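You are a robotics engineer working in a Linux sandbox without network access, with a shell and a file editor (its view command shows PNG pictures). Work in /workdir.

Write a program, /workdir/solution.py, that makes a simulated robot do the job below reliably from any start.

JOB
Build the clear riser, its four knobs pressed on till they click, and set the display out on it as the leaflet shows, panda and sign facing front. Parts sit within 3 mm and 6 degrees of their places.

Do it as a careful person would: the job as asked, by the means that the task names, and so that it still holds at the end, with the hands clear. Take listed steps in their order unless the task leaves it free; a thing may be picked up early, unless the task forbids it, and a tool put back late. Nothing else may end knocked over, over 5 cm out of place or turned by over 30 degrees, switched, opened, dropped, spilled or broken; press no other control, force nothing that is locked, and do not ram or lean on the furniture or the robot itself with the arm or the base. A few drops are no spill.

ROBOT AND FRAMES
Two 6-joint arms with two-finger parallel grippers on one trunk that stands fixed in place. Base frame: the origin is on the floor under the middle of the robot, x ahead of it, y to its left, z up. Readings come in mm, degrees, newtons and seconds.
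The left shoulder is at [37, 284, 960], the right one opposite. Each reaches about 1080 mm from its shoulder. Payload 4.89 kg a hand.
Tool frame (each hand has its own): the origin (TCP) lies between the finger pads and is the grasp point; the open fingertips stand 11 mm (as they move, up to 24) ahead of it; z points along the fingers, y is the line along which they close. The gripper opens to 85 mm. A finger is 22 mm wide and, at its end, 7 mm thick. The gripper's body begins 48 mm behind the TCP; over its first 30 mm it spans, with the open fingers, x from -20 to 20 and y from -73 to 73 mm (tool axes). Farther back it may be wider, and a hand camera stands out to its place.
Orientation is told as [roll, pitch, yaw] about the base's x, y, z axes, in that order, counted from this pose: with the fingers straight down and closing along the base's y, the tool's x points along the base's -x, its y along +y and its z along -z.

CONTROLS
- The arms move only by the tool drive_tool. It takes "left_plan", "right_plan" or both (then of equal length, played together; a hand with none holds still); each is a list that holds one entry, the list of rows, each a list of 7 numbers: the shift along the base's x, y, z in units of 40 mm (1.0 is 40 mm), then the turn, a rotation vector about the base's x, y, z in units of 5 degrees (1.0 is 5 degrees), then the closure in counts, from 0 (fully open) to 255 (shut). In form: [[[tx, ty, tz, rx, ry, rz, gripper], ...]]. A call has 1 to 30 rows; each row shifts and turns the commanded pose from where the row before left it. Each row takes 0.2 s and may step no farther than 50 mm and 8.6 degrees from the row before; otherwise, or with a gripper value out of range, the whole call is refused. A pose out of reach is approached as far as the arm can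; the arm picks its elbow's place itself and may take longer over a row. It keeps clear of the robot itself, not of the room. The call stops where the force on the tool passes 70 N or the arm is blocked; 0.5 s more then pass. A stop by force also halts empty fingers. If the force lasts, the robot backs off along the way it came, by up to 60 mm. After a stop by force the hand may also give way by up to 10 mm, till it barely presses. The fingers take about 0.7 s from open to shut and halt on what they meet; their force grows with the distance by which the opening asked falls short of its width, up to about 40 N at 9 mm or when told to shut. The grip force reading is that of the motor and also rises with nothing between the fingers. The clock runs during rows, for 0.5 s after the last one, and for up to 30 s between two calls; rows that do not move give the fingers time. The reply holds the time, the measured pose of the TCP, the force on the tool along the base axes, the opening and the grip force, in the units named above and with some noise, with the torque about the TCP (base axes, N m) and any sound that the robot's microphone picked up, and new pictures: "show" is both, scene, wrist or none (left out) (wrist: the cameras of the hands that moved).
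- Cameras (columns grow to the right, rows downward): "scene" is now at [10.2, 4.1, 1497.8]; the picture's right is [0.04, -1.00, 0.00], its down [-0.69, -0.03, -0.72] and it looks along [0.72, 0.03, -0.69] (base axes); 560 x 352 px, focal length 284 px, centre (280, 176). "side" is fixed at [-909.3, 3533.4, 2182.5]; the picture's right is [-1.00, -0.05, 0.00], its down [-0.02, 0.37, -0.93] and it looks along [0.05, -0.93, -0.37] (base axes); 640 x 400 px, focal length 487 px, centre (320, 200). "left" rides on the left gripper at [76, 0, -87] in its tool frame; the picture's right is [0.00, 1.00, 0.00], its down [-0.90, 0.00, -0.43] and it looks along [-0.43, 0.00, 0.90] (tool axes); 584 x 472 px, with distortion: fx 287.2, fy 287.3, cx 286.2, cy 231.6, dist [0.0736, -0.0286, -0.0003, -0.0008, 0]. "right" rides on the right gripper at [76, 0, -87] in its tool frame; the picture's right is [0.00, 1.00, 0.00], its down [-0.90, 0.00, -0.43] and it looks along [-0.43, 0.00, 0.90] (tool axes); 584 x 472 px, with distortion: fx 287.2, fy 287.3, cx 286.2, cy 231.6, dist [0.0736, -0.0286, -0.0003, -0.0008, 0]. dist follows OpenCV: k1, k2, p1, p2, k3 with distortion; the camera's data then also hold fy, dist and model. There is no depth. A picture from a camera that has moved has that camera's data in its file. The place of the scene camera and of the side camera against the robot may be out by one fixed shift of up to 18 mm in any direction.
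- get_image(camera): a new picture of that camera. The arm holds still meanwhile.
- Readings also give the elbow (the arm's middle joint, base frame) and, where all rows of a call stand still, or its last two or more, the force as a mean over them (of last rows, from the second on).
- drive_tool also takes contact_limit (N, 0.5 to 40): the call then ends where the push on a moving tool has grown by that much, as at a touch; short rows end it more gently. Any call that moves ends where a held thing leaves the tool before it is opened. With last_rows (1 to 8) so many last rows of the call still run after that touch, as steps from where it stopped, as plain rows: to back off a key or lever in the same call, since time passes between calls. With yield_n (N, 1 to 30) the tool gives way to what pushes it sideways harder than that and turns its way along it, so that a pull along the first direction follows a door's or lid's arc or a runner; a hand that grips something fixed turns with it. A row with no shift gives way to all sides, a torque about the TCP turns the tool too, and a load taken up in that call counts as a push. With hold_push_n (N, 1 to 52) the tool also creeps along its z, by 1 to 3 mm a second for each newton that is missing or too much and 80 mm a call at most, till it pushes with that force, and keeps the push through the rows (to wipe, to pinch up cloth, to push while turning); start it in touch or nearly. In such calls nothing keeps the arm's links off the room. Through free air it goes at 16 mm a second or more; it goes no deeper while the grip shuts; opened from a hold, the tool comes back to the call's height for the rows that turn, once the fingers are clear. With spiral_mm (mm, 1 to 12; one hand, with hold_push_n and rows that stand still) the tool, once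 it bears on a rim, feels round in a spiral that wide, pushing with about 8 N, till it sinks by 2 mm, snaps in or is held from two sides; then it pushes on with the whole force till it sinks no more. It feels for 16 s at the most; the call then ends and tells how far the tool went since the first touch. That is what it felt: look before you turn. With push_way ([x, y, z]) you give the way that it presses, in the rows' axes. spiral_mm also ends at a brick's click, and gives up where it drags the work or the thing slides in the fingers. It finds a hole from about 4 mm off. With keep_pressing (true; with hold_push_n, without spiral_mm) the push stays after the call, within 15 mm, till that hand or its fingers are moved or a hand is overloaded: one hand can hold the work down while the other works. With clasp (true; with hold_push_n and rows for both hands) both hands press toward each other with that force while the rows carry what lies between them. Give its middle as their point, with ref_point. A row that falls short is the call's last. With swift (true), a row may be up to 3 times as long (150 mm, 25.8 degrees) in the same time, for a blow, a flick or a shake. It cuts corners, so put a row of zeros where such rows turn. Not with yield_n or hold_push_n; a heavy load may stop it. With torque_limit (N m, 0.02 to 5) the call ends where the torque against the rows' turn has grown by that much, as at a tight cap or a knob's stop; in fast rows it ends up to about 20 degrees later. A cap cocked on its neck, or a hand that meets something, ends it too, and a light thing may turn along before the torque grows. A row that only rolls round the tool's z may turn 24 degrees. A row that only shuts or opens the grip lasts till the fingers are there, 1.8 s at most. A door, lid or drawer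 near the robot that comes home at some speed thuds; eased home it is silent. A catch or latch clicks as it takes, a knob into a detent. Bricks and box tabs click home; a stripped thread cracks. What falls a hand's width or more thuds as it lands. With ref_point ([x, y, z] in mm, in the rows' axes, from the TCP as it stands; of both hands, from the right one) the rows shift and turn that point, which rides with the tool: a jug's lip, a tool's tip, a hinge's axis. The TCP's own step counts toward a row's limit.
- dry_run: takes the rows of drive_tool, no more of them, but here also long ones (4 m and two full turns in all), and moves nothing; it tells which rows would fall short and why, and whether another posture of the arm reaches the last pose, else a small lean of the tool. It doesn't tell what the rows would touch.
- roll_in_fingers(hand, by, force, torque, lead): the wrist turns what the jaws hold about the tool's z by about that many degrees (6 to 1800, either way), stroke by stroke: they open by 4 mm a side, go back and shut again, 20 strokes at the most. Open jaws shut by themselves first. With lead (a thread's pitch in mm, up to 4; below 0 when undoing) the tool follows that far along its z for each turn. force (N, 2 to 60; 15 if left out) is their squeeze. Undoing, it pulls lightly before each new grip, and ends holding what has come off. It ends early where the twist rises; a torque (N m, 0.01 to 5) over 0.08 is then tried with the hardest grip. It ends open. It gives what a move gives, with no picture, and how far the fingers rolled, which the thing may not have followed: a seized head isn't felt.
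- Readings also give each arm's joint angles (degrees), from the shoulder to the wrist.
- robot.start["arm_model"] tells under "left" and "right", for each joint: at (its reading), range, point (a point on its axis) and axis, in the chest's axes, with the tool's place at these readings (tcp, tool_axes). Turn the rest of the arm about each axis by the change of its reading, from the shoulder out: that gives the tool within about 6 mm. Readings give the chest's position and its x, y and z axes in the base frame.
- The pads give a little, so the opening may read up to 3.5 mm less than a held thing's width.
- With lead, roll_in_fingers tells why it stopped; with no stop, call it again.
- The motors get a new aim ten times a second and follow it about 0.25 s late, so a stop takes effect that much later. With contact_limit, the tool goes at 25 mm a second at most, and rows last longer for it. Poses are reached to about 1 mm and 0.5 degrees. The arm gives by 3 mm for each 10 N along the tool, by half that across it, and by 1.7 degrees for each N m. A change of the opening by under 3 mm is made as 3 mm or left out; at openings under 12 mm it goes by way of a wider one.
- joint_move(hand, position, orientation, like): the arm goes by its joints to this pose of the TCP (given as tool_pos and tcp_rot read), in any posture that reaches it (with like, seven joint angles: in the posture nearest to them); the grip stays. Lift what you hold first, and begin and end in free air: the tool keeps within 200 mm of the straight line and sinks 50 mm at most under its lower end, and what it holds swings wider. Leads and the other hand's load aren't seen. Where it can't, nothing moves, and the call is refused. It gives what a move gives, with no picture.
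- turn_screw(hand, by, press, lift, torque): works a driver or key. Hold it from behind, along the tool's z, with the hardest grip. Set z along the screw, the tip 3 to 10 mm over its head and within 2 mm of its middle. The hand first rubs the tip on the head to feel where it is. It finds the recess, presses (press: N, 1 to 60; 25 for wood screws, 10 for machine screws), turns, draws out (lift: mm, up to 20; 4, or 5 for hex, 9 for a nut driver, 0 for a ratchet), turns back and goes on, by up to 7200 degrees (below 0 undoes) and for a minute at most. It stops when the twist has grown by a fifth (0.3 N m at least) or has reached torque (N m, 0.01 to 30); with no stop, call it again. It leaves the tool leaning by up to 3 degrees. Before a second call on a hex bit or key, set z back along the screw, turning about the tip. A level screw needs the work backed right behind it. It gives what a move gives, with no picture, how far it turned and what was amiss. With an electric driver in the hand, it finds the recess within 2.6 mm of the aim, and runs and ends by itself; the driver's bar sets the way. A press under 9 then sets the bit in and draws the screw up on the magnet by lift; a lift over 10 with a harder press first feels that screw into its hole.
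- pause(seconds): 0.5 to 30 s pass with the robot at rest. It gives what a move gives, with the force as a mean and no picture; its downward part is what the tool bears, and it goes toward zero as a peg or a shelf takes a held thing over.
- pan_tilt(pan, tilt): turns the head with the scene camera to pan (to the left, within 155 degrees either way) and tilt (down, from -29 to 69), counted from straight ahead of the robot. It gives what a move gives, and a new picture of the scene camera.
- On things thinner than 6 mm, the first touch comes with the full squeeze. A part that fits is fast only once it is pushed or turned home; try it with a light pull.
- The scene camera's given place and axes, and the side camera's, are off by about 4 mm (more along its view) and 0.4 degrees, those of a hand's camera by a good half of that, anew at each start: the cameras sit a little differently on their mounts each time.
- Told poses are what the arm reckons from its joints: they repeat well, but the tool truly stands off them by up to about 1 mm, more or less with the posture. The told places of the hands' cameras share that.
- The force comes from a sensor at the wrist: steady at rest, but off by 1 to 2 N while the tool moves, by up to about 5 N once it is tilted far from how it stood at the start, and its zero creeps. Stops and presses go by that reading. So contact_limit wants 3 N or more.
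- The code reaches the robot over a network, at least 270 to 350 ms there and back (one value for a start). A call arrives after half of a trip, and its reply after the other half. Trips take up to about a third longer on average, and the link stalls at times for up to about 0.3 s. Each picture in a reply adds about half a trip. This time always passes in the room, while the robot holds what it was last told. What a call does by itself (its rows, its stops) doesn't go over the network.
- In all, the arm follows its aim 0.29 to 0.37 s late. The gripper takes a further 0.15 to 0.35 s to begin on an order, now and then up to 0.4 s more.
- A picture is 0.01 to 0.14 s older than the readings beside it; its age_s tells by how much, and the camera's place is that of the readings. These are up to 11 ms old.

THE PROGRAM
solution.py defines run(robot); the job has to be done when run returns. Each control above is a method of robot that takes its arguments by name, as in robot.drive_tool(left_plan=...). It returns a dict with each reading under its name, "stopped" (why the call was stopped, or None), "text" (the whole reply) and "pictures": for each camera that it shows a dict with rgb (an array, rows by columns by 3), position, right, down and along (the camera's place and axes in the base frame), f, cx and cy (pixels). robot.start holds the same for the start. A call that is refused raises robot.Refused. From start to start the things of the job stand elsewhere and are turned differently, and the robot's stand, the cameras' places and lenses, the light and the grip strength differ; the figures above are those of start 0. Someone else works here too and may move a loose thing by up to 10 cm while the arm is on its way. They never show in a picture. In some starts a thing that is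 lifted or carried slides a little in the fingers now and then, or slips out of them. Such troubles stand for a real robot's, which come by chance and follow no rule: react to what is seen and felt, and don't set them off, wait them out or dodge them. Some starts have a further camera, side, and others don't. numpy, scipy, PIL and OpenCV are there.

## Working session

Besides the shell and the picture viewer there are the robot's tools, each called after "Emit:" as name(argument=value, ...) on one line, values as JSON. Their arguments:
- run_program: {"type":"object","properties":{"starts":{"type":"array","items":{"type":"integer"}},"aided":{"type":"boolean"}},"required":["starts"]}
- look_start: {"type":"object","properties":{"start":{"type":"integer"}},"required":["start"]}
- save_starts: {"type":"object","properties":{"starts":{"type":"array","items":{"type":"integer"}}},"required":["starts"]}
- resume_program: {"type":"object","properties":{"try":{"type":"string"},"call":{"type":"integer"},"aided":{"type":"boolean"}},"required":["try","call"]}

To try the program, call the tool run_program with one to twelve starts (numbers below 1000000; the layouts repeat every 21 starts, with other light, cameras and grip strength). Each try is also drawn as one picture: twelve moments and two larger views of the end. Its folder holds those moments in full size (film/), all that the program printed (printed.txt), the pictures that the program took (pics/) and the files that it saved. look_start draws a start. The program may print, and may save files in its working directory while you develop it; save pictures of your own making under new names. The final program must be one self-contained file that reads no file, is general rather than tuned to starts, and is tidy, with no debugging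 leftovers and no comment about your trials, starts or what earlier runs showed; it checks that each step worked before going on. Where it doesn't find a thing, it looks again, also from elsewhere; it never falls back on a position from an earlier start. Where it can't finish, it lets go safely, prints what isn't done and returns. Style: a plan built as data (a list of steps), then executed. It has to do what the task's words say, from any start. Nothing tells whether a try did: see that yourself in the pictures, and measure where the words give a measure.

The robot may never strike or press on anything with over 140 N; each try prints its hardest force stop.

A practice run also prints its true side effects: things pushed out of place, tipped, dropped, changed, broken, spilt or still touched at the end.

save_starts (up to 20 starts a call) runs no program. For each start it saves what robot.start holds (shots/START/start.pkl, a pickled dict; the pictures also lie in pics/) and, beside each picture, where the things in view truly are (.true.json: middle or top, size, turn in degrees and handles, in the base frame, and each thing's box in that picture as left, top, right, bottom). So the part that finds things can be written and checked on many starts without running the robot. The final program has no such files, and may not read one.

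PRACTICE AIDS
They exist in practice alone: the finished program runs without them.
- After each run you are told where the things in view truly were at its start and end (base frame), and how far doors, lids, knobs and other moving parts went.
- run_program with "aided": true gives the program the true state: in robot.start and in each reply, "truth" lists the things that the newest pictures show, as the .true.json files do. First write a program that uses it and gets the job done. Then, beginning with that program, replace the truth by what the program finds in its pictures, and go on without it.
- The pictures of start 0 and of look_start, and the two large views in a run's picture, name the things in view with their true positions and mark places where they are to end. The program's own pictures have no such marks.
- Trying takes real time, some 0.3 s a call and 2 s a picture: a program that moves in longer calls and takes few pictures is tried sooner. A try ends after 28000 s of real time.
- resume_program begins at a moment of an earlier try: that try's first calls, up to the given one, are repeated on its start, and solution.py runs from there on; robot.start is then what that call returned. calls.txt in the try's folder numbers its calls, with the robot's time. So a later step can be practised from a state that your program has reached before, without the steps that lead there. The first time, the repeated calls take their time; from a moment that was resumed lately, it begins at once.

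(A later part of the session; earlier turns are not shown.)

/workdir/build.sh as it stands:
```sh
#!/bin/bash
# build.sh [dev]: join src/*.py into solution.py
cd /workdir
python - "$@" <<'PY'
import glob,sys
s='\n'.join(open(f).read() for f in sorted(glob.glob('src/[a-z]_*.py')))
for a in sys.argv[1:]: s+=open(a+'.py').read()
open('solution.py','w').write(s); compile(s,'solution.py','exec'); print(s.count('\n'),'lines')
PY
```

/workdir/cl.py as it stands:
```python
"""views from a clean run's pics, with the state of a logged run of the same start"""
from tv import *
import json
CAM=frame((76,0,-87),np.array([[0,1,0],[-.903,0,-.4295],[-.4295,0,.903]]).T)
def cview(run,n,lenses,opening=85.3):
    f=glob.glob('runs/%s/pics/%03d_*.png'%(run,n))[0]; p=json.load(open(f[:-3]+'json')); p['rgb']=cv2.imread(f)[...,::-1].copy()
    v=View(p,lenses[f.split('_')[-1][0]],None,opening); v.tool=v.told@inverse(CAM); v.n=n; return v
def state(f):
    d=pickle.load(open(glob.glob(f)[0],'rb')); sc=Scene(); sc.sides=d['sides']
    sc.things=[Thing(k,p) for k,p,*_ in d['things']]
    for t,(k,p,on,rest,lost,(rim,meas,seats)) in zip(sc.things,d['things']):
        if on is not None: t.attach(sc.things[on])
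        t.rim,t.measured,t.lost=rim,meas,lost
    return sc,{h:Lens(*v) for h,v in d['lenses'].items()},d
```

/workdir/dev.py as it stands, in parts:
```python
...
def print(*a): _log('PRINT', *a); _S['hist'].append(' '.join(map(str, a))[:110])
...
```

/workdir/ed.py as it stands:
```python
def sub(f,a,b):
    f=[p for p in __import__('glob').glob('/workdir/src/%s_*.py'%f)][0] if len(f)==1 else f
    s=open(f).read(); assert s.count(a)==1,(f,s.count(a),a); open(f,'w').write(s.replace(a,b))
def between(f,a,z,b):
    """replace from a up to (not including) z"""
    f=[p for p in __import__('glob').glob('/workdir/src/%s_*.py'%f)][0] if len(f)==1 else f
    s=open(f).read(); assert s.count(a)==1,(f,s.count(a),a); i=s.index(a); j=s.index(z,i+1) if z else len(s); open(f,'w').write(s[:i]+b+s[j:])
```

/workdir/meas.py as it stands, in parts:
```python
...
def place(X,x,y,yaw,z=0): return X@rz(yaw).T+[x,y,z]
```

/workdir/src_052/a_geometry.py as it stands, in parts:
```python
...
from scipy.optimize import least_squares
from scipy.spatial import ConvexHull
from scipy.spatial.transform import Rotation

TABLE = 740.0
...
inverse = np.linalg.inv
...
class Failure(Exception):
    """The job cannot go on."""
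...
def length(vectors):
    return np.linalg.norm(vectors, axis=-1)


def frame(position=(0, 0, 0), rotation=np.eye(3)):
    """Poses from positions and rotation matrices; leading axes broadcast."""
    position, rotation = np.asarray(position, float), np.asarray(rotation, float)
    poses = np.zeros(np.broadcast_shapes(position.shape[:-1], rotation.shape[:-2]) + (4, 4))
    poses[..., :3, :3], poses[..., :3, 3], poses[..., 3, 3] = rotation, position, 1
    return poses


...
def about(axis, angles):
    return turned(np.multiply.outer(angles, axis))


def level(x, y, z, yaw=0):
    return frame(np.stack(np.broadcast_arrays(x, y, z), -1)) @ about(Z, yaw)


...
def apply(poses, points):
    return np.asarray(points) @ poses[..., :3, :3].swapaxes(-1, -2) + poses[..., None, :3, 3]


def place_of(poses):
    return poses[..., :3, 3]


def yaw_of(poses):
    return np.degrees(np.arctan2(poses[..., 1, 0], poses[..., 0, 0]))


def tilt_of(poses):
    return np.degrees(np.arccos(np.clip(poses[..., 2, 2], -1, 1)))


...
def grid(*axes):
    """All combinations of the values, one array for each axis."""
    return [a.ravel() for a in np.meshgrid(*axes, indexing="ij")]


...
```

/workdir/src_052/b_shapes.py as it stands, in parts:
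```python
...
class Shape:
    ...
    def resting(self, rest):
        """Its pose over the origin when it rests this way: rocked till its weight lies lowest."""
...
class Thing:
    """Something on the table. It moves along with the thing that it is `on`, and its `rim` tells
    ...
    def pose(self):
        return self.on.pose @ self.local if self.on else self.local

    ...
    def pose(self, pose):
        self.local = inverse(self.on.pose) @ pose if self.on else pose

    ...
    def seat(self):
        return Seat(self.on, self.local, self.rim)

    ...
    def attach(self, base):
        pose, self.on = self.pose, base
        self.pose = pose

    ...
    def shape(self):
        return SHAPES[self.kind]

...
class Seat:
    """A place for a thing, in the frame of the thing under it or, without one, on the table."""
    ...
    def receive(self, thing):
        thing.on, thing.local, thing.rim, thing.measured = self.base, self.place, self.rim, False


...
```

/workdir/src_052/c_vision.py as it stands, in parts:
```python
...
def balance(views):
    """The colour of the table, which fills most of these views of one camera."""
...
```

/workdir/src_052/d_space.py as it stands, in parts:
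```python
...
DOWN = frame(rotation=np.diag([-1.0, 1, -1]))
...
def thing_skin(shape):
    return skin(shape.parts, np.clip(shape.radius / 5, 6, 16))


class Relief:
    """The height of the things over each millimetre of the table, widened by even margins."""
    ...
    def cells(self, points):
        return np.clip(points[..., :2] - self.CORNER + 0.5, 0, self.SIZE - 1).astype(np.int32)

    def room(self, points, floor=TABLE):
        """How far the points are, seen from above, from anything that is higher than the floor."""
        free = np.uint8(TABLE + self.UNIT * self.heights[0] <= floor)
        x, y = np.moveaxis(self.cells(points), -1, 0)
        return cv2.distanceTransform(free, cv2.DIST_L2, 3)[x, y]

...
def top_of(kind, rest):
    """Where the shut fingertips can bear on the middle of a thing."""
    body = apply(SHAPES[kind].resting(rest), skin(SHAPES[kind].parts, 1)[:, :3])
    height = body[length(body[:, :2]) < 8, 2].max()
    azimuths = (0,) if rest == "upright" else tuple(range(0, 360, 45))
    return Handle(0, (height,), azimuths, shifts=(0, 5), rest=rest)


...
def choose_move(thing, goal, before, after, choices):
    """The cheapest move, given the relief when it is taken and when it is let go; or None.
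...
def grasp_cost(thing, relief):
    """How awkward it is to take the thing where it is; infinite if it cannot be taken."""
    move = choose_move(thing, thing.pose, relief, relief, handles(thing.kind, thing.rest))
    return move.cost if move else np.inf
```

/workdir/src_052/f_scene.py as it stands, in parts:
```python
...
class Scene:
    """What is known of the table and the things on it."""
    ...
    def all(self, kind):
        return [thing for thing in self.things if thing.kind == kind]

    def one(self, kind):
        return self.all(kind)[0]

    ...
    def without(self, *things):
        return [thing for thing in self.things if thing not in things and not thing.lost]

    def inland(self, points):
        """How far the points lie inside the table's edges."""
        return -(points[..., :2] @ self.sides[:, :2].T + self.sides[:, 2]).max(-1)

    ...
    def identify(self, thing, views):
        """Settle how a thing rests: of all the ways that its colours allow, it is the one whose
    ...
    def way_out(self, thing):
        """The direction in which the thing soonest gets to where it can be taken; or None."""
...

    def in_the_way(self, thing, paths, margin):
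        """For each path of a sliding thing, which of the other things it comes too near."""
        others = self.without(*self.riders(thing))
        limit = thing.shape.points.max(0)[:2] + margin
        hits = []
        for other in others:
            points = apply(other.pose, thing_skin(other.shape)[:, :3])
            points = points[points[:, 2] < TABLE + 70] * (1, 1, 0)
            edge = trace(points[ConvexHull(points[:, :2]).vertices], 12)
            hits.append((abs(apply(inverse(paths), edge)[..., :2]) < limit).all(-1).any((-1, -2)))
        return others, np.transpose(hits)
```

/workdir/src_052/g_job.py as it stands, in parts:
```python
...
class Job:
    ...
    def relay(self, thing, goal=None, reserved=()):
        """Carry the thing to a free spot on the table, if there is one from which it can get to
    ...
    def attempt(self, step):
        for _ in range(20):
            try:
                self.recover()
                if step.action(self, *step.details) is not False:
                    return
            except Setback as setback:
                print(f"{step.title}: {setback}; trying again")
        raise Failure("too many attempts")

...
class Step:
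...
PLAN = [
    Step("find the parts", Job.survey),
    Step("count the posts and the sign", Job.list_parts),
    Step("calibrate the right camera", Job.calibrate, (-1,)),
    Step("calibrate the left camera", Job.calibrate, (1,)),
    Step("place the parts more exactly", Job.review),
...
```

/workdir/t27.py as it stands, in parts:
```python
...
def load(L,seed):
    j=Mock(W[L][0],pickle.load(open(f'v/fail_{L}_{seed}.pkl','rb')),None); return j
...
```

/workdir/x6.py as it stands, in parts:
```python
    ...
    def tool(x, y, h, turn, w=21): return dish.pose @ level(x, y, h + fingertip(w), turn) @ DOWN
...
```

View /workdir/v/a.png

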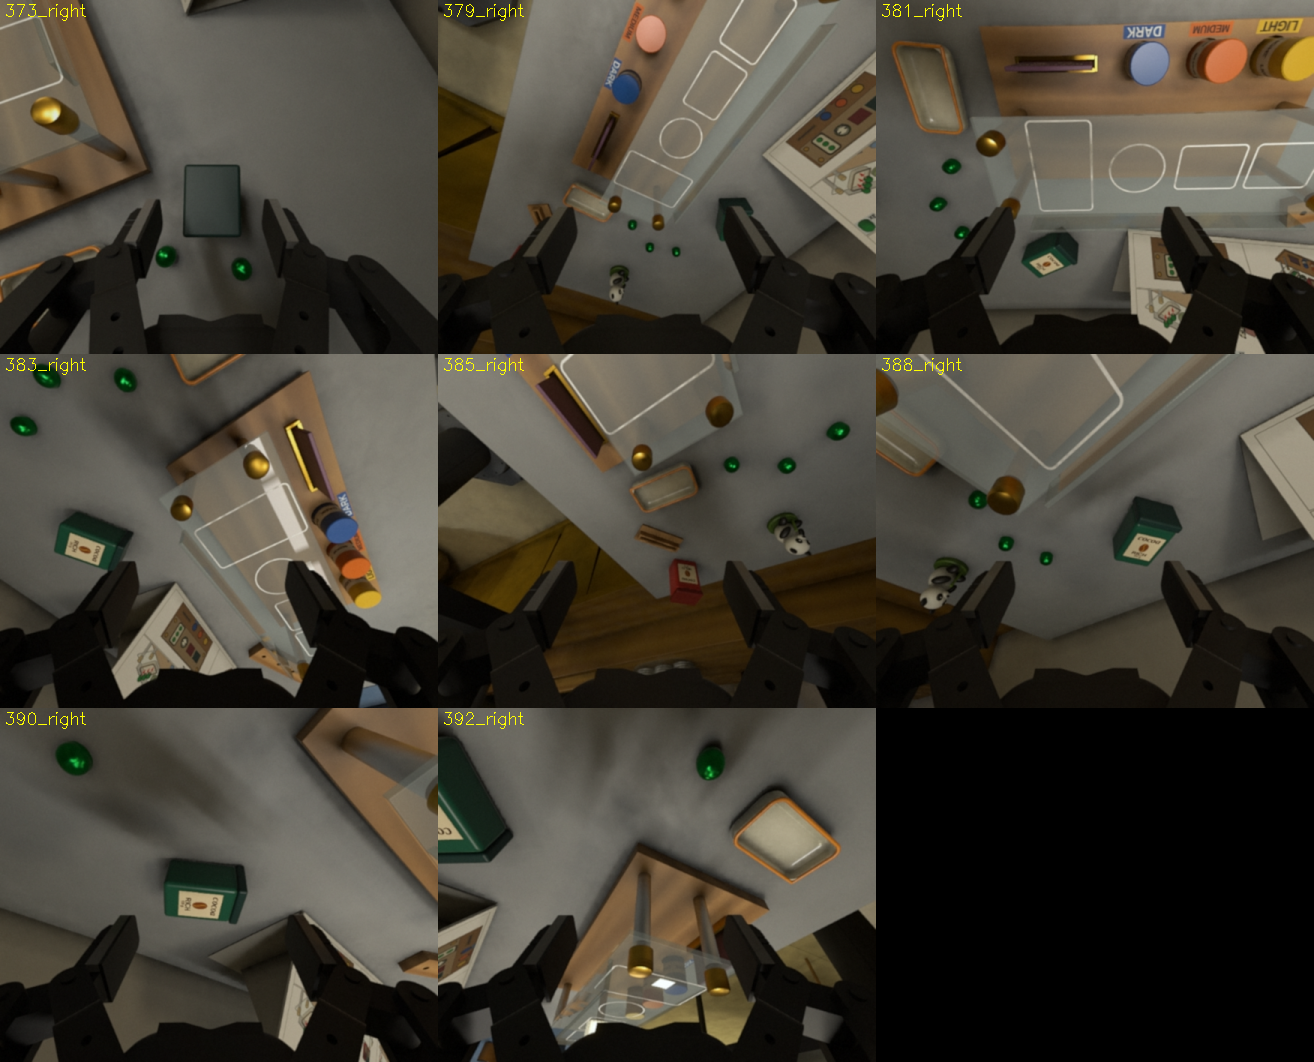

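```bash
cd /workdir && ls runs/042_start124 | head -3; ls runs/032_start103 | grep -c pkl; grep STEP runs/042_start124/log.txt | tail -12; cat rs.py | head -50; cat mock.py | head -70
```

```text
calls.txt
end.pkl
film
110
 770.5 STEP press knob 3 till it clicks call 304
 800.1 STEP press knob 4 till it clicks call 318
 822.9 STEP measure the riser call 328
 834.2 STEP set the green tub on its mark call 333
 882.0 STEP set the red tub on its mark call 350
 921.6 STEP set the dish on its mark call 364
 954.4 STEP set the panda on its mark call 376
 994.0 STEP lay truffle 1 in the dish call 390
1022.1 STEP lay truffle 2 in the dish call 402
1051.2 STEP lay truffle 3 in the dish call 414
1078.5 STEP look the display over call 426
1085.4 STEP move the hands clear call 430
"""rs.py RUN PICTURE [extra ...]: dev build that restores the job's state of that picture; prints the call to resume at"""
import sys,glob,pickle,base64,os,re
run,n=sys.argv[1],int(sys.argv[2]); f=glob.glob(f'/workdir/runs/{run}/p{n:03d}_*.pkl')[0]
d=pickle.load(open(f,'rb'))
st={k:d.get(k) for k in ('things','sides','held','grasp','step','placed','handle','asked','lenses','clicked')}; st['hand']=f[-5]
os.system('./build.sh dev')
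open('solution.py','a').write('''
import base64 as _b64
_ST = _pk.loads(_b64.b64decode(%r))
def _restore(robot):
    robot.start = robot.pause(seconds=0.5); job = Job(robot); _S['job'] = job; job.scene.sides = _ST['sides']
    T = job.scene.things = [Thing(k, p, lost=l) for k, p, o, r, l, pl in _ST['things']]
    at = lambda i: None if i is None else T[i]
    for t, e in zip(T, _ST['things']):
        t.attach(at(e[2]))
        if e[5]: t.rim, t.measured, t.seats = *e[5][:2], [Seat(at(b), p, r) for b, p, r in e[5][2]]
        elif t.on: t.rim = {'post': 13, 'sign': 12, 'deck': 15, 'knob': 8.5}.get(t.kind, 14 * ('tin' in t.kind))
    for h in job.hands.values():
        h.lens.error, h.lens.grey = _ST['lenses'][h.name[0]]; h.asked = h.opening
        if h.name[0] == _ST['hand'] and _ST['held'] is not None:
            h.held, h.grasp, h.asked, h.handle = T[_ST['held']], _ST['grasp'], _ST['asked'], Handle(**_ST['handle'])
    job.placed = {k: T[i] for k, i in (_ST['placed'] or {}).items()}; job.clicked = {T[i] for i in _ST['clicked'] or []}
    return job
def _extra(job, robot): pass
def _run(robot):
    job = _restore(robot)
    if _extra(job, robot): return
    for step in PLAN[[s.title for s in PLAN].index(_ST['step']):]:
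        try: job.attempt(step)
        except Failure as f: job.give_up(); print('Stopped', f); return
    print('done')
'''%base64.b64encode(pickle.dumps(st)).decode()+''.join(open(a+'.py').read() for a in sys.argv[3:]))
print('resume at call',d['call'],d['step'])
"""mock.py first last [shuffle]: planning-only run of the whole job on surveyed layouts"""
from tv import *
import io,contextlib
def worlds():
    W={L:(None,ks) for L,(tab,ks) in pickle.load(open('worlds.pkl','rb')).items()}
    for d in sorted(glob.glob('runs/01[5-9]_start*')+glob.glob('runs/02*_start*')):
        f=glob.glob(d+'/p023_*.pkl')
        if not f: continue
        s=pickle.load(open(f[0],'rb'))
        if not any(t[0]=='sign in holder' for t in s['things']) or 'calib' not in s['step'] and 'slide' not in s['step'] and 'draw' not in s['step']: continue
        W[int(d.split('start')[1])%21]=(s['sides'],[(t[0],t[1]) for t in s['things'][:19]])
    sides=W[1][0]
    return {L:(w[0] if w[0] is not None else sides,w[1]) for L,w in sorted(W.items())}
class H:
    def __init__(s,side): s.side=side; s.held=None; s.tool=frame()
    def go(s,poses,stride=0): s.tool=poses[-1]; s.held.pose=s.tool@inverse(s.grasp)
class Mock(Job):
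    def __init__(s,sides,ks,rng):
        s.scene=Scene(); s.scene.sides=sides; s.scene.things=[Thing(k,p) for k,p in ks]; s.placed={}; s.clicked=set(); s.hands={1:H(1),-1:H(-1)}; s.log=[]; s.rng=rng; s.victim=None; s.n=0
    def use(s,side): return s.hands[side]
    def measure(s,*a): return []
    def see(s,*a): pass
    def view_from(s,*a): pass
    def release(s,h): h.held=None
    def take(s,t,m):
        if t is s.victim:
            s.victim=None
            if shove(s.scene,t,s.rng,60,90): s.log.append('moved %s'%t.kind); raise Setback('moved')
        if m.cost>22 or t.kind in ("panda","truffle") and m.cost>12: s.log.append('%s c%.0f'%(t.kind,m.cost))
        h=s.hands[m.side]; h.held,h.grasp=t,m.grasp
        if t.on and t.on.kind=='sign in holder': t.on.kind='holder'
        t.attach(None); t.rim=0; return h
    def carry(s,t,m,seat):
        h=s.take(t,m); h.held=None; s.n+=1
        if seat.base is None: s.log.append('%s %s>%s'%(t.kind,t.pose[:2,3].round().astype(int),seat.pose[:2,3].round().astype(int)))
        Seat(seat.base,seat.place@m.spin,seat.rim).receive(t)
    def press_knob(s,place):
        k=s.placed['knob',place]; r=Relief(s.scene.without(k))
        if not choose_move(k,k.pose,r,r,[KNOB_TOP]): raise Failure('knob top')
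def fits(sc,t,gap):
    R=Relief(sc.without(*sc.riders(t))); p=apply(t.pose,thing_skin(t.shape)[:,:3]); c=R.cells(p)
    r=min(length(place_of(t.pose)[:2]-(37,s*284)) for s in (1,-1))
    return (R.heights[gap//2,c[:,0],c[:,1]]==0).all() and sc.inland(p).min()>25 and r<1075
def shove(sc,t,rng,a,b,gap=20):
    p=t.pose
    for _ in range(30):
        ang=rng.random()*6.283; d=rng.uniform(a,b); t.pose=frame((d*np.cos(ang),d*np.sin(ang),0))@p@about(Z,rng.uniform(-180,180)*(a==0))
        if fits(sc,t,gap): return True
    t.pose=p
def play(L,seed):
    rng=np.random.default_rng(seed*100+L); j=Mock(*W[L],rng); j.list_parts()
    small=[t for t in j.scene.things if t.loose or t.kind=='sign in holder']
    if seed:
        for t in small: shove(j.scene,t,rng,0,70,28)
        j.victim=rng.choice([t for t in small if t.loose])
    t0=time.time(); res='ok'
    for st in PLAN[5:-2]:
        try:
            with contextlib.redirect_stdout(io.StringIO()): j.attempt(st)
        except Failure as f: res='FAIL %s: %s'%(st.title,f); pickle.dump([(t.kind,t.pose) for t in j.scene.things],open(f'v/fail_{L}_{seed}.pkl','wb')); break
    print(L,seed,res,j.n,'; '.join(j.log),'%.0fs'%(time.time()-t0),flush=True); return j
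W=worlds()
PLAN=[Step(s.title,getattr(Mock,s.action.__name__),s.details) for s in PLAN]
if __name__=='__main__':
    for seed in range(int(sys.argv[1]),int(sys.argv[2])+1):
        for L in (map(int,sys.argv[3:]) if sys.argv[3:] else W): play(L,seed)
```

```bash
cd /workdir && cat > t76.py <<'E'
from cl import *
f=[g for g in sorted(glob.glob('runs/042_start124/p*_take_*.pkl')) if 'green' in pickle.load(open(g,'rb'))['step']][0]
sc,L,d=state(f)
pl=sc.one('plinth'); tub=sc.one('green tub'); print(place_of(pl.pose),place_of(sc.one('leaflet').pose),yaw_of(sc.one('leaflet').pose))
pl.pose=level(809,52,740,-89)
class J(Job):
    def __init__(s): s.scene=sc
    def carry(s,t,m,seat): print('   carry',t.kind,m.side,'cost %.1f'%m.cost,place_of(seat.pose),'lean %.0f'%tilt_of(t.pose@m.grasp@DOWN))
j=J()
for yaw in (-148,32):
  tub.pose=level(1068,-97,740,yaw)@tub.shape.resting('lying 0'); print(tub.rest,tub.centre,tub.pose[:3,2])
  for x in (809,770,717):
    pl.pose=level(x,52,740,-89); r=Relief(sc.without(tub))
    m=choose_move(tub,tub.pose,r,r,[top_of(tub.kind,tub.rest)])
    print(x,'grasp',grasp_cost(tub,r),'top',m and m.cost,'way',sc.way_out(tub),'relay',j.relay(tub))
E
python t76.py
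```

```text
[804.7  50.5 740. ] [1048.6  253.3  740. ] -95.94080165683134
lying 0 [1068.   -97.   768.4] [-0.8 -0.5  0. ]
809 grasp inf top 11.85789339524031 way [-0.8 -0.6  0. ] relay False
770 grasp inf top 11.85789339524031 way [-0.8 -0.6  0. ] relay False
717 grasp inf top 11.85789339524031 way [-0.8 -0.6  0. ] relay False
lying 0 [1068.   -97.   768.4] [0.8 0.5 0. ]
   carry green tub -1 cost 18.2 [ 850.  -286.   767.6] lean 40
809 grasp 16.756206072012578 top 11.85789339524031 way [-0.8 -0.6  0. ] relay True
   carry green tub -1 cost 18.2 [ 850.  -286.   767.6] lean 40
770 grasp 16.756206072012578 top 11.85789339524031 way [-0.8 -0.6  0. ] relay True
   carry green tub -1 cost 17.7 [890.   16.  767.6] lean 40
717 grasp 16.756206072012578 top 11.85789339524031 way [-0.8 -0.6  0. ] relay True
```

```bash
cd /workdir && sed -i "s/'lying 0'/'lying 90'/; s/for yaw in (-148,32)/for yaw in (-148,32,-58,122)/" t76.py && python t76.py && cat > t77.py <<'E'
from cl import *
f=[g for g in sorted(glob.glob('runs/042_start124/p*_take_*.pkl')) if 'green' in pickle.load(open(g,'rb'))['step']][0]
sc,L,d=state(f)
pl=sc.one('plinth'); tub=sc.one('green tub'); pl.pose=level(809,52,740,-89)
V=[cview('052_start166',n,L) for n in (385,388,390,392)]
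L['r'].grey=balance([cview('052_start166',n,L) for n in sorted(int(p.split('/')[-1][:3]) for p in glob.glob('runs/052_start166/pics/*_right.png'))[1:4]])
V=[cview('052_start166',n,L) for n in (385,388,390,392)]
tub.pose=level(1068,-97,740,0)
print(sc.identify(tub,V),tub.rest,tub.centre,tub.pose[:3,2],yaw_of(tub.pose))
pickle.dump(tub.pose,open('v/tub166.pkl','wb'))
E
python t77.py
```

```text
[804.7  50.5 740. ] [1048.6  253.3  740. ] -95.94080165683134
lying 90 [1068.   -97.   762.4] [-0.8 -0.5  0. ]
809 grasp inf top 11.962621892644247 way [-0.8 -0.6  0. ] relay False
770 grasp inf top 11.962621892644247 way [-0.8 -0.6  0. ] relay False
717 grasp inf top 11.962621892644247 way [-0.8 -0.6  0. ] relay False
lying 90 [1068.   -97.   762.4] [0.8 0.5 0. ]
   carry green tub -1 cost 19.5 [ 850.  -286.   761.6] lean 40
809 grasp 17.630730975533883 top 11.962621892644247 way [-0.8 -0.6  0. ] relay True
   carry green tub -1 cost 19.5 [ 850.  -286.   761.6] lean 40
770 grasp 17.630730975533883 top 11.962621892644247 way [-0.8 -0.6  0. ] relay True
   carry green tub -1 cost 17.3 [890.   16.  761.6] lean 40
717 grasp 17.630730975533883 top 11.962621892644247 way [-0.8 -0.6  0. ] relay True
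lying 90 [1068.   -97.   762.4] [ 0.5 -0.8  0. ]
809 grasp inf top 11.96262189264425 way None relay False
770 grasp inf top 11.96262189264425 way [-0.8  0.6  0. ] relay False
717 grasp inf top 11.96262189264425 way [-0.8  0.6  0. ] relay False
lying 90 [1068.   -97.   762.4] [-0.5  0.8  0. ]
809 grasp inf top 11.96262189264425 way None relay False
770 grasp inf top 11.96262189264425 way None relay False
717 grasp inf top 11.96262189264425 way None relay False
True lying 90 [1065.1 -102.1  762.4] [-0.5  0.8  0. ] -147.5378313581202
```

```bash
cd /workdir && cat tumb.py; nproc
```

```text
# ---- test only: move tumblers about on the table, with fumbles, to collect pictures
def _shuffle(job, kind, i):
    t = job.scene.all(kind)[i]
    if t in _FUMBLED and t.rest == 'upright' and t.on is None and not t.lost: return True
    if _S.get('tries', {}).get((kind, i), 0) > 3: return True
    _S.setdefault('tries', {})[kind, i] = _S.get('tries', {}).get((kind, i), 0) + 1
    job.carry(t, *job.relay(t, None, [Thing('knob', t.pose)] if t not in _FUMBLED else []))
    return False
PLAN[3:] = [Step(f'shuffle {k} {i}', _shuffle, (k, i)) for k, i in [('knob', 0), ('truffle', 0), ('knob', 1), ('truffle', 1), ('knob', 2), ('truffle', 2), ('knob', 3)]]
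2
```

```bash
cd /workdir && cat > fall.py <<'E'
"""fall.py first last: planning-only recovery after a thing has fallen somewhere along its way"""
from cl import *
import io,contextlib,os
if os.environ.get('PATCH'): exec(open(os.environ['PATCH']).read())
class H:
    def __init__(s,side): s.side=side; s.held=None; s.tool=frame()
    def go(s,poses,stride=0): s.tool=poses[-1]; s.held.pose=s.tool@inverse(s.grasp)
class Mock(Job):
    def __init__(s,sc): s.scene=sc; s.placed={}; s.clicked=set(); s.hands={1:H(1),-1:H(-1)}; s.log=[]
    def use(s,side): return s.hands[side]
    def measure(s,*a): return []
    def see(s,*a): pass
    def examine(s,*a): return True
    def inspect(s,*a): return True
    def view_from(s,*a): pass
    def release(s,h): h.held=None
    def take(s,t,m):
        h=s.hands[m.side]; h.held,h.grasp=t,m.grasp
        if t.kind=='plinth': s.log.append('tow')
        t.attach(None); t.rim=0; return h
    def carry(s,t,m,seat):
        h=s.take(t,m); h.held=None; s.log.append(t.kind.split()[-1]+('>table' if seat.base is None else '>goal'))
        Seat(seat.base,seat.place@m.spin,seat.rim).receive(t)
    def draw(s,t,shift):
        r=Relief(s.scene.without(t))
        if choose_move(t,t.pose,r,r,[top_of(t.kind,t.rest)]) is None: raise Failure('no way to reach')
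        t.pose=frame(shift)@t.pose; s.log.append('draw%.0f'%length(shift))
def cases():
    if os.path.exists('v/cases.pkl'): return pickle.load(open('v/cases.pkl','rb'))
    C={}
    for f in sorted(glob.glob('runs/051_start*/p*_take_*.pkl')+glob.glob('runs/042_start*/p*_take_*.pkl')):
        st=pickle.load(open(f,'rb'))['step']
        if st.split()[0] in('set','lay','stand') and 'deck' not in st: C.setdefault((f.split('/')[1],st),f)
    C=list(C.values()); pickle.dump(C,open('v/cases.pkl','wb')); return C
C=cases()
def play(seed):
    rng=np.random.default_rng(seed); f=C[rng.integers(len(C))]; sc,L,d=state(f); j=Mock(sc)
    j.placed={k:sc.things[i] for k,i in d['placed'].items()}
    st=next(s for s in PLAN if s.title==d['step']); kind,base,place,rim=st.details
    goal=place_of(sc.one(base).pose@level(*place))
    t=min((t for t in sc.all(kind) if t not in j.placed.values()),key=lambda t:length(t.centre-goal))
    if t.on and t.on.kind=='sign in holder': t.on.kind='holder'
    start=t.centre; t.attach(None); t.rim=0; R=Relief(sc.without(t))
    for _ in range(200):
        p=start+(goal-start)*rng.random()+np.r_[rng.normal(0,80,2),0]
        rest=rng.choice([r for r in t.shape.rests if r!='propped'])
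        t.pose=level(p[0],p[1],TABLE,rng.uniform(0,360))@t.shape.resting(rest)
        q=apply(t.pose,thing_skin(t.shape)[:,:3]); c=R.cells(q)
        if (R.heights[1,c[:,0],c[:,1]]==0).all() and sc.inland(q).min()>0 and p[0]<1140: break
    at=t.centre; res='ok'; t0=time.time()
    try:
        with contextlib.redirect_stdout(io.StringIO()): j.attempt(Step(st.title,Mock.put,st.details))
    except Failure as e: res='FAIL '+str(e)
    pl=sc.one('plinth')
    print(seed,res,'|',kind,rest,at[:2].round(),'axis',(t.pose[:2,2]).round(1) if res!='ok' else '','built' if sc.one('deck').on else '','|',' '.join(j.log),'%.0fs'%(time.time()-t0),flush=True)
if __name__=='__main__':
    for seed in ([int(x) for x in sys.argv[2:]] if sys.argv[1]=='l' else range(int(sys.argv[1]),int(sys.argv[2]))): play(seed)
E
export OMP_NUM_THREADS=1 OPENBLAS_NUM_THREADS=1; python fall.py 0 1; (timeout 540 python fall.py 1 300 > v/fall_a.txt 2>&1 &) ; timeout 540 python fall.py 1000 1300 > v/fall_b.txt 2>&1; cat v/fall_a.txt v/fall_b.txt | wc -l; grep -h -v ' ok |' v/fall_a.txt v/fall_b.txt | cut -c1-220
```

```text
0 ok | blue tin lying 0 [761. 353.] axis   | tin>table tin>goal 2s
96
12 FAIL there is no way to get at the red tub | red tub lying 0 [1113. -209.] axis [-0.1 -1. ] built | dish>table 32s
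```

```bash
cd /workdir && cat v/fall_a.txt v/fall_b.txt | awk '{t=$NF; sub("s","",t); if (t>12) print}' | cut -c1-230; tail -n 2 v/fall_a.txt v/fall_b.txt | cut -c1-200; ps aux --sort=-%cpu | head -5 | cut -c1-150
```

```text
1 ok | orange tin lying 0 [720. 412.] axis   | tin>table tin>goal 2s
3 ok | knob upside down [671.  65.] axis  built | knob>table knob>table knob>goal 7s
6 ok | green tub lying 0 [ 635. -305.] axis  built | tub>table tub>goal 2s
11 ok | sign lying 90 [ 810. -373.] axis   | sign>table sign>goal sign>goal 5s
12 FAIL there is no way to get at the red tub | red tub lying 0 [1113. -209.] axis [-0.1 -1. ] built | dish>table 32s
13 ok | knob upside down [945.  28.] axis  built | tin>table tin>table tow knob>table knob>table knob>goal 47s
14 ok | knob upside down [666.   3.] axis  built | knob>table knob>table knob>goal 7s
15 ok | orange tin lying 0 [876. 411.] axis   | tin>table tin>table tin>goal 20s
1002 ok | knob lying 0 [970.  74.] axis  built | tin>table tin>table tow knob>table knob>goal 65s
1005 ok | orange tin lying 0 [746. 292.] axis   | tin>table tin>table tin>goal 19s
1009 ok | knob upright [ 926. -190.] axis  built | tin>table tin>table tow knob>goal 34s
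1012 ok | panda lying 45 [ 963. -317.] axis  built | panda>table panda>goal 3s
1014 ok | sign upright [ 844. -352.] axis   | panda>table sign>goal 6s
1020 ok | knob upside down [972. 172.] axis  built | knob>table knob>table knob>goal 9s
1025 ok | green tub lying 0 [1056.  -97.] axis  built | draw18 tub>table tub>table tub>goal 27s
1026 ok | truffle on its head [ 711. -283.] axis  built | truffle>table truffle>table truffle>goal 7s
1027 ok | panda lying 135 [ 929. -265.] axis  built | panda>table panda>table panda>goal 21s
1028 ok | truffle on its head [ 737. -220.] axis  built | truffle>table truffle>table truffle>goal 7s
1031 ok | knob upside down [945.  25.] axis  built | tin>table tin>table tow knob>table knob>table knob>goal 48s
1034 ok | knob upside down [733. 268.] axis  built | knob>table knob>table knob>goal 7s
1038 ok | red tub lying 90 [ 949. -160.] axis  built | tin>table tin>table tow tub>table tub>table tub>goal 61s
1040 ok | yellow tin lying 0 [728. 259.] axis   | tin>table tin>goal 2s
1043 ok | post lying 0 [948. 302.] axis   | post>table post>goal 2s
1049 ok | knob upside down [788. 228.] axis  built | knob>table knob>table knob>goal 9s
1051 ok | yellow tin lying 0 [705. 423.] axis   | tin>table tin>goal 2s
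1053 ok | truffle on its head [ 809. -408.] axis  built | truffle>table truffle>table truffle>goal 6s
1055 ok | truffle on its head [ 652. -426.] axis  built | truffle>table truffle>table truffle>goal 6s
1056 ok | post lying 0 [1009.  231.] axis   | draw18 draw18 draw18 draw18 draw18 draw18 post>table post>goal 34s
1058 ok | panda lying 225 [ 760. -221.] axis  built | panda>table panda>table panda>goal 27s
1063 ok | post lying 0 [965. -66.] axis   | post>table post>goal 2s
1065 ok | post lying 0 [993. -12.] axis   | draw18 draw18 post>table post>goal 14s
1067 ok | post lying 0 [958. 222.] axis   | post>table post>goal 2s
1068 ok | truffle on its head [ 700. -213.] axis  built | truffle>table truffle>table truffle>goal 6s
1072 ok | truffle lying 0 [ 788. -212.] axis  built | truffle>table truffle>table truffle>goal 9s
1077 ok | blue tin lying 0 [1014.  178.] axis   | tin>table tin>table tin>goal 18s
1078 ok | blue tin lying 0 [793. 460.] axis   | tin>table tin>goal 2s
==> v/fall_a.txt <==
15 ok | orange tin lying 0 [876. 411.] axis   | tin>table tin>table tin>goal 20s
16 ok | truffle lying 0 [ 931. -164.] axis  built | truffle>table truffle>goal 1s

==> v/fall_b.txt <==
1078 ok | blue tin lying 0 [793. 460.] axis   | tin>table tin>goal 2s
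1079 ok | knob upside down [971. 325.] axis  built | knob>goal 0s
USER       PID %CPU %MEM    VSZ   RSS TTY      STAT START   TIME COMMAND
root         1  0.3  0.3  69104 16060 ?        S<Ll Jan01  10:15 /process_api --firecracker-init --addr 0.0.0.0:2024 --max-ws-buffer-size 32768 --bloc
root     23830  0.3  0.0      0     0 ?        I    05:43   0:42 [kdamond.0]
root     25876  0.0  0.0      0     0 ?        I    08:29   0:00 [kworker/1:2-events]
```

```bash
cd /workdir && export OMP_NUM_THREADS=1 OPENBLAS_NUM_THREADS=1; python - <<'E'
s=open('fall.py').read()
s=s.replace("and p[0]<1140: break","and (1000 if seed>=5000 else 0)<p[0]<1140: break").replace("for _ in range(200):","for _ in range(3000):")
s=s.replace("    at=t.centre;","    if os.environ.get('V'): print(kind,rest,t.centre,t.pose[:3,2],flush=True); j.log=type('L',(list,),dict(append=lambda s,x:(list.append(s,x),sys.stderr.write('%s %s %.0f\\n'%(x,t.centre,time.time()-t0)))))()\n    at=t.centre;")
open('fall.py','w').write(s)
E
(timeout 560 python fall.py 5000 5100 > v/fall_c.txt 2>&1 &) ; V=1 timeout 560 python fall.py 17 18 2>&1 | cut -c1-200; cat v/fall_c.txt | cut -c1-220
```

```text
dish lying 0 [ 885.8 -481.1  767.8] [0.2 1.  0. ]
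truffle>table [ 885.8 -481.1  767.8] 28
draw18 [ 888.9 -463.4  767.8] 58
draw18 [ 885.8 -481.1  767.8] 87
draw18 [ 888.9 -463.4  767.8] 117
draw18 [ 885.8 -481.1  767.8] 147
draw18 [ 888.9 -463.4  767.8] 177
draw18 [ 885.8 -481.1  767.8] 208
draw18 [ 888.9 -463.4  767.8] 238
draw18 [ 885.8 -481.1  767.8] 269
draw18 [ 888.9 -463.4  767.8] 300
draw18 [ 885.8 -481.1  767.8] 332
draw18 [ 888.9 -463.4  767.8] 363
draw18 [ 885.8 -481.1  767.8] 395
draw18 [ 888.9 -463.4  767.8] 425
draw18 [ 885.8 -481.1  767.8] 455
draw18 [ 888.9 -463.4  767.8] 484
draw18 [ 885.8 -481.1  767.8] 515
draw18 [ 888.9 -463.4  767.8] 545
5000 ok | red tub upright [1042. -337.] axis  built | tub>goal 1s
5001 ok | truffle lying 0 [1015.  -45.] axis  built | tin>table tin>table tow truffle>table truffle>table truffle>goal 55s
5002 ok | truffle upright [1030.  -56.] axis  built | truffle>goal 0s
5003 ok | yellow tin lying 0 [634. 197.] axis   | tin>table tin>goal 2s
5004 ok | post lying 0 [1018.  449.] axis   | post>goal 0s
5005 ok | green tub upright [1007.   67.] axis  built | tub>goal 0s
5006 ok | sign lying 90 [ 799. -313.] axis   | sign>table sign>goal sign>goal 6s
5007 ok | panda lying 90 [1074. -288.] axis  built | panda>table panda>goal 3s
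5008 FAIL too many attempts | dish upside down [1025. -413.] axis [0. 0.] built | draw18 draw18 draw18 truffle>table draw18 draw18 draw18 draw18 draw18 draw18 draw18 draw18 draw18 draw18 draw18 draw18 draw18 draw18 draw1
5009 ok | knob lying 0 [1002.   57.] axis  built | knob>table knob>goal 1s
5010 ok | post lying 0 [1020.    8.] axis   | post>goal 0s
5011 ok | post lying 0 [1005.  503.] axis   | post>goal 0s
5012 ok | blue tin lying 0 [1018.   49.] axis   | tin>table tin>table tin>goal 17s
5013 ok | blue tin upright [1005. -197.] axis   | tin>goal 0s
5014 ok | knob upright [1005.  340.] axis  built | knob>goal 0s
5015 ok | knob lying 0 [1011.  205.] axis  built | knob>goal 0s
5016 ok | knob upright [1034.  410.] axis  built | knob>goal 0s
5017 FAIL there is no way to get at the post | post lying 0 [1009.  449.] axis [-0.1 -1. ]  |  4s
5018 ok | knob upside down [1008.  151.] axis  built | knob>goal 0s
5019 ok | truffle lying 0 [1018. -176.] axis  built | truffle>table truffle>goal 1s
5020 ok | yellow tin upright [1027.  119.] axis   | tin>goal 0s
5021 FAIL too many attempts | dish upside down [1009.  -51.] axis [-0. -0.] built | truffle>table tin>table tin>table tow draw18 draw18 draw18 draw18 draw18 draw18 draw18 draw18 draw18 draw18 draw18 draw18 draw18 draw18 
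5022 ok | knob upright [1014.  -15.] axis  built | knob>goal 0s
5023 FAIL there is no way to get at the red tub | red tub lying 0 [1107. -111.] axis [ 0.5 -0.8] built |  14s
5024 FAIL no way to reach | red tub lying 90 [1086.  -28.] axis [0.9 0.5] built |  14s
5025 ok | truffle upright [1061. -287.] axis  built | truffle>goal 0s
```

```bash
cd /workdir && grep -h '| dish' v/fall_?.txt | cut -c1-170; echo; grep -h "identify dish" runs/*/log.txt | awk '{print $4,$5,$6}' | sed 's/\[.*//' | sort | uniq -c; for k in "green tub" "red tub" panda knob truffle sign "yellow tin" "blue tin" "orange tin" post; do echo "$k: $(grep -h "identify $k True" runs/0[345]*/log.txt | sed "s/.*True //; s/ *\[.*//" | sort | uniq -c | tr '\n' ';')"; done; grep -h "slipped" runs/*/log.txt runs/04[5]*/printed.txt runs/052*/printed.txt| sed 's/.*: the //; s/ slipped.*//' | sort | uniq -c
```

```text
12 FAIL there is no way to get at the red tub | red tub lying 0 [1113. -209.] axis [-0.1 -1. ] built | dish>table 32s
5008 FAIL too many attempts | dish upside down [1025. -413.] axis [0. 0.] built | draw18 draw18 draw18 truffle>table draw18 draw18 draw18 draw18 draw18 draw18 draw18 draw
5021 FAIL too many attempts | dish upside down [1009.  -51.] axis [-0. -0.] built | truffle>table tin>table tin>table tow draw18 draw18 draw18 draw18 draw18 draw18 draw18

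     12 False lying 0
     12 False upside down
     12 True upright 
green tub:       1 lying 90;     10 upright;
red tub:       7 upright;
panda:       2 lying 270;      6 lying 315;      3 lying 90;     62 upright;
knob:      10 lying 0;     28 upright;      5 upside down;
truffle:       4 lying 0;     30 upright;
sign: 
yellow tin:       1 lying 0;      5 upright;
blue tin:       8 upright;
orange tin:       3 upright;
post:      38 lying 0;
      1     raise Setback(f"the {thing.kind}
      1  289.1 PRINT test deep30 the panda
      1  331.8 PRINT test side the panda
      1  559.9 PRINT test deep30 the panda
      1  885.7 PRINT test deep30 the panda
      4 blue tin
      1 deck
      5 dish
      9 green tub
     56 knob
      2 orange tin
     12 panda
      5 plinth
     44 post
      1 red tub
     13 sign
     21 truffle
      7 yellow tin
```

```bash
cd /workdir && export OMP_NUM_THREADS=1 OPENBLAS_NUM_THREADS=1; python - <<'E'
s=open('fall.py').read()
s=s.replace("if r!='propped'])","if r!='propped' and (kind!='dish' or r=='upright')])")
s=s.replace("(1000 if seed>=5000 else 0)<p[0]","(1030 if seed>=6000 else 1000 if seed>=5000 else 0)<p[0]")
s=s.replace("np.r_[rng.normal(0,80,2),0]","np.r_[rng.normal(0,110 if seed>=6000 else 80,2),0]")
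open('fall.py','w').write(s)
E
nohup python fall.py 6000 6070 > v/fall_d.txt 2>&1 &
cd /workdir; export OMP_NUM_THREADS=1 OPENBLAS_NUM_THREADS=1; nohup python fall.py 6070 6140 > v/fall_e.txt 2>&1 &
sleep 570; cat v/fall_d.txt v/fall_e.txt | wc -l;  grep -h -v ' ok |' v/fall_d.txt v/fall_e.txt | cut -c1-200
```

```text
102
6006 FAIL no way to reach | blue tin upright [1119.  -64.] axis [0. 0.]  |  13s
6010 FAIL no way to reach | red tub upright [1119.   77.] axis [0. 0.] built |  9s
6013 FAIL there is no way to get at the post | post lying 0 [1031.  355.] axis [0.2 1. ]  |  5s
6019 FAIL there is no way to get at the post | post lying 0 [1095. -163.] axis [ 0.5 -0.9]  |  4s
6023 FAIL no way to reach | post lying 0 [1117.  -16.] axis [-0.6  0.8]  |  5s
6033 FAIL no way to reach | knob upright [1104.  -87.] axis [0. 0.] built |  12s
6044 FAIL no way to reach | knob upside down [1077.    7.] axis [-0.  0.] built |  12s
6045 FAIL no way to reach | knob upside down [1124.  134.] axis [0. 0.] built |  12s
6078 FAIL no way to reach | blue tin upright [1132.  -77.] axis [0. 0.]  |  15s
6088 FAIL no way to reach | orange tin upright [1131.   23.] axis [0. 0.]  |  14s
6108 FAIL there is no way to get at the post | post lying 0 [1035.  456.] axis [-0.1 -1. ]  |  4s
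6117 FAIL no way to reach | knob upright [1074.   44.] axis [0. 0.] built |  10s
6122 FAIL no way to reach | red tub upright [1089. -129.] axis [0. 0.] built | truffle>table 19s
```

```bash
cd /workdir && export OMP_NUM_THREADS=1 OPENBLAS_NUM_THREADS=1; sleep 120; cat v/fall_d.txt v/fall_e.txt | wc -l; grep -h -v ' ok |' v/fall_d.txt v/fall_e.txt | grep -v 'no way to reach' | cut -c1-200; pkill -f fall.py; cat > v/p1.py <<'E'
def way_out(self, thing):
    relief, ways = Relief(self.without(thing)), []
    body = apply(thing.pose, thing_skin(thing.shape)[:, :3])
    for far in (15, 40, 80, 130, 190):
        for way in about(Z, np.arange(0, 360, 20))[:, :3, 0]:
            path = body + np.linspace(5, far, 12)[:, None, None] * way
            blocked = np.mean(relief.room(path, body[:, 2].min() + 3) == 0)
            there = Thing(thing.kind, frame(far * way) @ thing.pose)
            rolls = thing.lies * abs(np.cross(way, thing.pose[:3, 2])[2])
            if blocked * max(far / 80, 1) < 0.04 and self.inland(there.centre) > 30:
                cost = grasp_cost(there, relief) + far / 5 + 300 * blocked + 30 * rolls
                ways.append((cost, way))
    cost, way = min(ways, key=lambda entry: entry[0], default=(np.inf, None))
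    return way if np.isfinite(cost) else None
Scene.way_out=way_out
E
(PATCH=v/p1.py timeout 430 python fall.py l 5017 6013 6108 > v/x1.txt 2>&1 &); PATCH=v/p1.py timeout 430 python fall.py l 6019 12 5023 > v/x2.txt 2>&1; cat v/x1.txt v/x2.txt | cut -c1-250
```

```text
127
6013 FAIL there is no way to get at the post | post lying 0 [1031.  355.] axis [0.2 1. ]  |  5s
6019 FAIL there is no way to get at the post | post lying 0 [1095. -163.] axis [ 0.5 -0.9]  |  4s
6108 FAIL there is no way to get at the post | post lying 0 [1035.  456.] axis [-0.1 -1. ]  |  4s
5017 FAIL there is no way to get at the post | post lying 0 [1009.  449.] axis [-0.1 -1. ]  |  4s
6013 FAIL there is no way to get at the post | post lying 0 [1031.  355.] axis [0.2 1. ]  |  6s
6108 FAIL there is no way to get at the post | post lying 0 [1035.  456.] axis [-0.1 -1. ]  |  4s
6019 ok | post lying 0 [1095. -163.] axis   | draw18 draw18 draw18 draw18 draw18 draw18 draw18 draw18 post>table post>goal 42s
12 ok | red tub lying 0 [1113. -209.] axis  built | dish>table draw18 draw18 draw18 draw18 tin>table tin>table tow draw18 dish>table draw18 draw18 draw18 draw18 dish>table draw18 tub>table tub>goal 222s
5023 FAIL no way to reach | red tub lying 0 [1107. -111.] axis [ 0.5 -0.8] built |  13s
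```

```bash
cd /workdir && grep -n "def grid" -A6 src/a_geometry.py && grep -n "def yaw_of" -A4 src/a_geometry.py && grep -n "def tipped" -B8 -A8 src/b_shapes.py && grep -n "def resting" -A22 src/b_shapes.py
```

```text
101:def grid(*axes):
102-    """All combinations of the values, one array for each axis."""
103-    return [a.ravel() for a in np.meshgrid(*axes, indexing="ij")]
104-
105-
106-def outline(half_x, half_y, corner):
107-    """The corners of a rounded rectangle."""
79:def yaw_of(poses):
80-    return np.degrees(np.arctan2(poses[..., 1, 0], poses[..., 0, 0]))
81-
82-
83-def tilt_of(poses):
85-# The ways of resting, by how far the thing has tipped over and has rolled about its own axis.
86-RESTS = {"upright": (0, 0), "on its head": (150, 0), "upside down": (180, 0),
87-         **{f"lying {roll}": (90, roll) for roll in range(0, 360, 45)}}
88-LYING = list(RESTS)[3:]
89-PROPPED = 73                # the tilt of a post that lies with one end on the plinth or the rack
90-
91-
92-@cache
93:def tipped(rest):
94-    return about(Y, RESTS[rest][0]) @ about(Z, RESTS[rest][1])
95-
96-
97-@dataclass(eq=False)
98-class Shape:
99-    """What a kind of thing looks like, and the ways in which it comes to rest on level ground,
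100-    the one in which it is set down first. It looks the same again after a turn by `repeat`."""
101-    parts: list
118:    def resting(self, rest):
119-        """Its pose over the origin when it rests this way: rocked till its weight lies lowest."""
120-        if rest == "upright":
121-            return frame()
122-        pose = about(Y, PROPPED)
123-        if rest != "propped":
124-            poses = turned(np.transpose(grid(*[np.arange(-12, 13)] * 2, 0))) @ tipped(rest)
125-            below = poses[:, 2, :3] @ (self.samples[0].mean(0) - self.points).T
126-            pose = poses[(below.max(1) + 0.03 * angle_between(poses, tipped(rest))).argmin()]
127-        pose = pose @ frame(-self.middle)
128-        return raised(pose, -apply(pose, self.points)[:, 2].min())
129-
130-    @cached_property
131-    def solids(self):
132-        return [part for part in self.parts if part.role in ("solid", "support")]
133-
134-    @cached_property
135-    def samples(self):
136-        """Points on the visible surface, with their normals and the bits of their colours."""
137-        coloured = [part for part in self.parts if part.colour]
138-        total = sum(part.hull.area ** 0.5 for part in coloured)
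139-        found = []
140-        for part in coloured:
```

```bash
cd /workdir && export OMP_NUM_THREADS=1 OPENBLAS_NUM_THREADS=1; python - <<'E'
from ed import *
between('f','    def way_out(self, thing):','    def in_the_way(','''    def way_out(self, thing):
        """The direction in which the easiest way starts along which the thing can be dragged to
        where it can be taken; or None."""
        relief, axis = Relief(self.without(thing)), thing.pose[:3, 2]
        cells = np.transpose(grid(range(-16, 17), range(-16, 17), 0))
        shifts = apply(about(Z, np.degrees(np.arctan2(axis[1], axis[0]))), 12 * cells)
        body, start = apply(thing.pose, thing_skin(thing.shape)[:, :3]), length(cells).argmin()
        blocked = np.mean(relief.room(body + shifts[:, None], body[:, 2].min() + 3) == 0, axis=1)
        inland = self.inland(thing.centre + shifts)
        free = (blocked <= max(blocked[start], 0.04)) & (inland >= min(inland[start], 30))
        steps, rolls = cells - cells[:, None], thing.lies and thing.shape.repeat != 180
        toil = length(steps) * (2.4 + 100 * blocked) + 6 * rolls * abs(steps[..., 1])
        toils, before = dijkstra(toil * free * (length(steps) < 2.5), True, start, True)
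        ends = np.flatnonzero((cells % 2 == 0).all(1) & (toils > 0) & (inland > 30))
        least, cell = np.inf, None
        for end in ends[np.argsort(toils[ends])]:
            if toils[end] < least:
                cost = grasp_cost(Thing(thing.kind, frame(shifts[end]) @ thing.pose), relief)
                if toils[end] + cost < least:
                    least, cell = toils[end] + cost, end
        if cell is None:
            return None
        while before[cell] != start:
            cell = before[cell]
        return shifts[cell] / length(shifts[cell])

''')
sub('a','from scipy.spatial import ConvexHull\n','from scipy.sparse.csgraph import dijkstra\nfrom scipy.spatial import ConvexHull\n')
sub('g','for _ in range(20):','for _ in range(30):')
E
(timeout 560 python fall.py l 5017 6013 6108 1056 > v/x1.txt 2>&1 &); timeout 560 python fall.py l 6019 1025 1065 12 5023 > v/x2.txt 2>&1; sleep 5; cat v/x1.txt v/x2.txt | cut -c1-300
```

```text
5017 ok | post lying 0 [1009.  449.] axis   | draw18 draw18 draw18 draw18 draw18 post>goal 17s
6013 FAIL too many attempts | post lying 0 [1031.  355.] axis [0.2 1. ]  | draw18 draw18 draw18 draw18 draw18 knob>table knob>table knob>table knob>table knob>table knob>table knob>table knob>table knob>table knob>table knob>table knob>table knob>table knob>table knob>table knob>table knob>table kno
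6108 ok | post lying 0 [1035.  456.] axis   | draw18 draw18 draw18 draw18 draw18 draw18 draw18 draw18 draw18 draw18 post>table post>goal 40s
1056 ok | post lying 0 [1009.  231.] axis   | draw18 draw18 draw18 post>table post>goal 16s
6019 ok | post lying 0 [1095. -163.] axis   | draw18 draw18 draw18 draw18 draw18 draw18 draw18 post>table post>goal 28s
1025 ok | green tub lying 0 [1056.  -97.] axis  built | draw18 truffle>table tin>table tin>table tow tub>table tub>table tub>goal 78s
1065 ok | post lying 0 [993. -12.] axis   | draw18 post>table post>goal 7s
12 ok | red tub lying 0 [1113. -209.] axis  built | dish>table draw18 draw18 draw18 draw18 tin>table tin>table tow draw18 draw18 draw18 tub>table tub>goal 170s
5023 FAIL no way to reach | red tub lying 0 [1107. -111.] axis [ 0.5 -0.8] built |  15s
```

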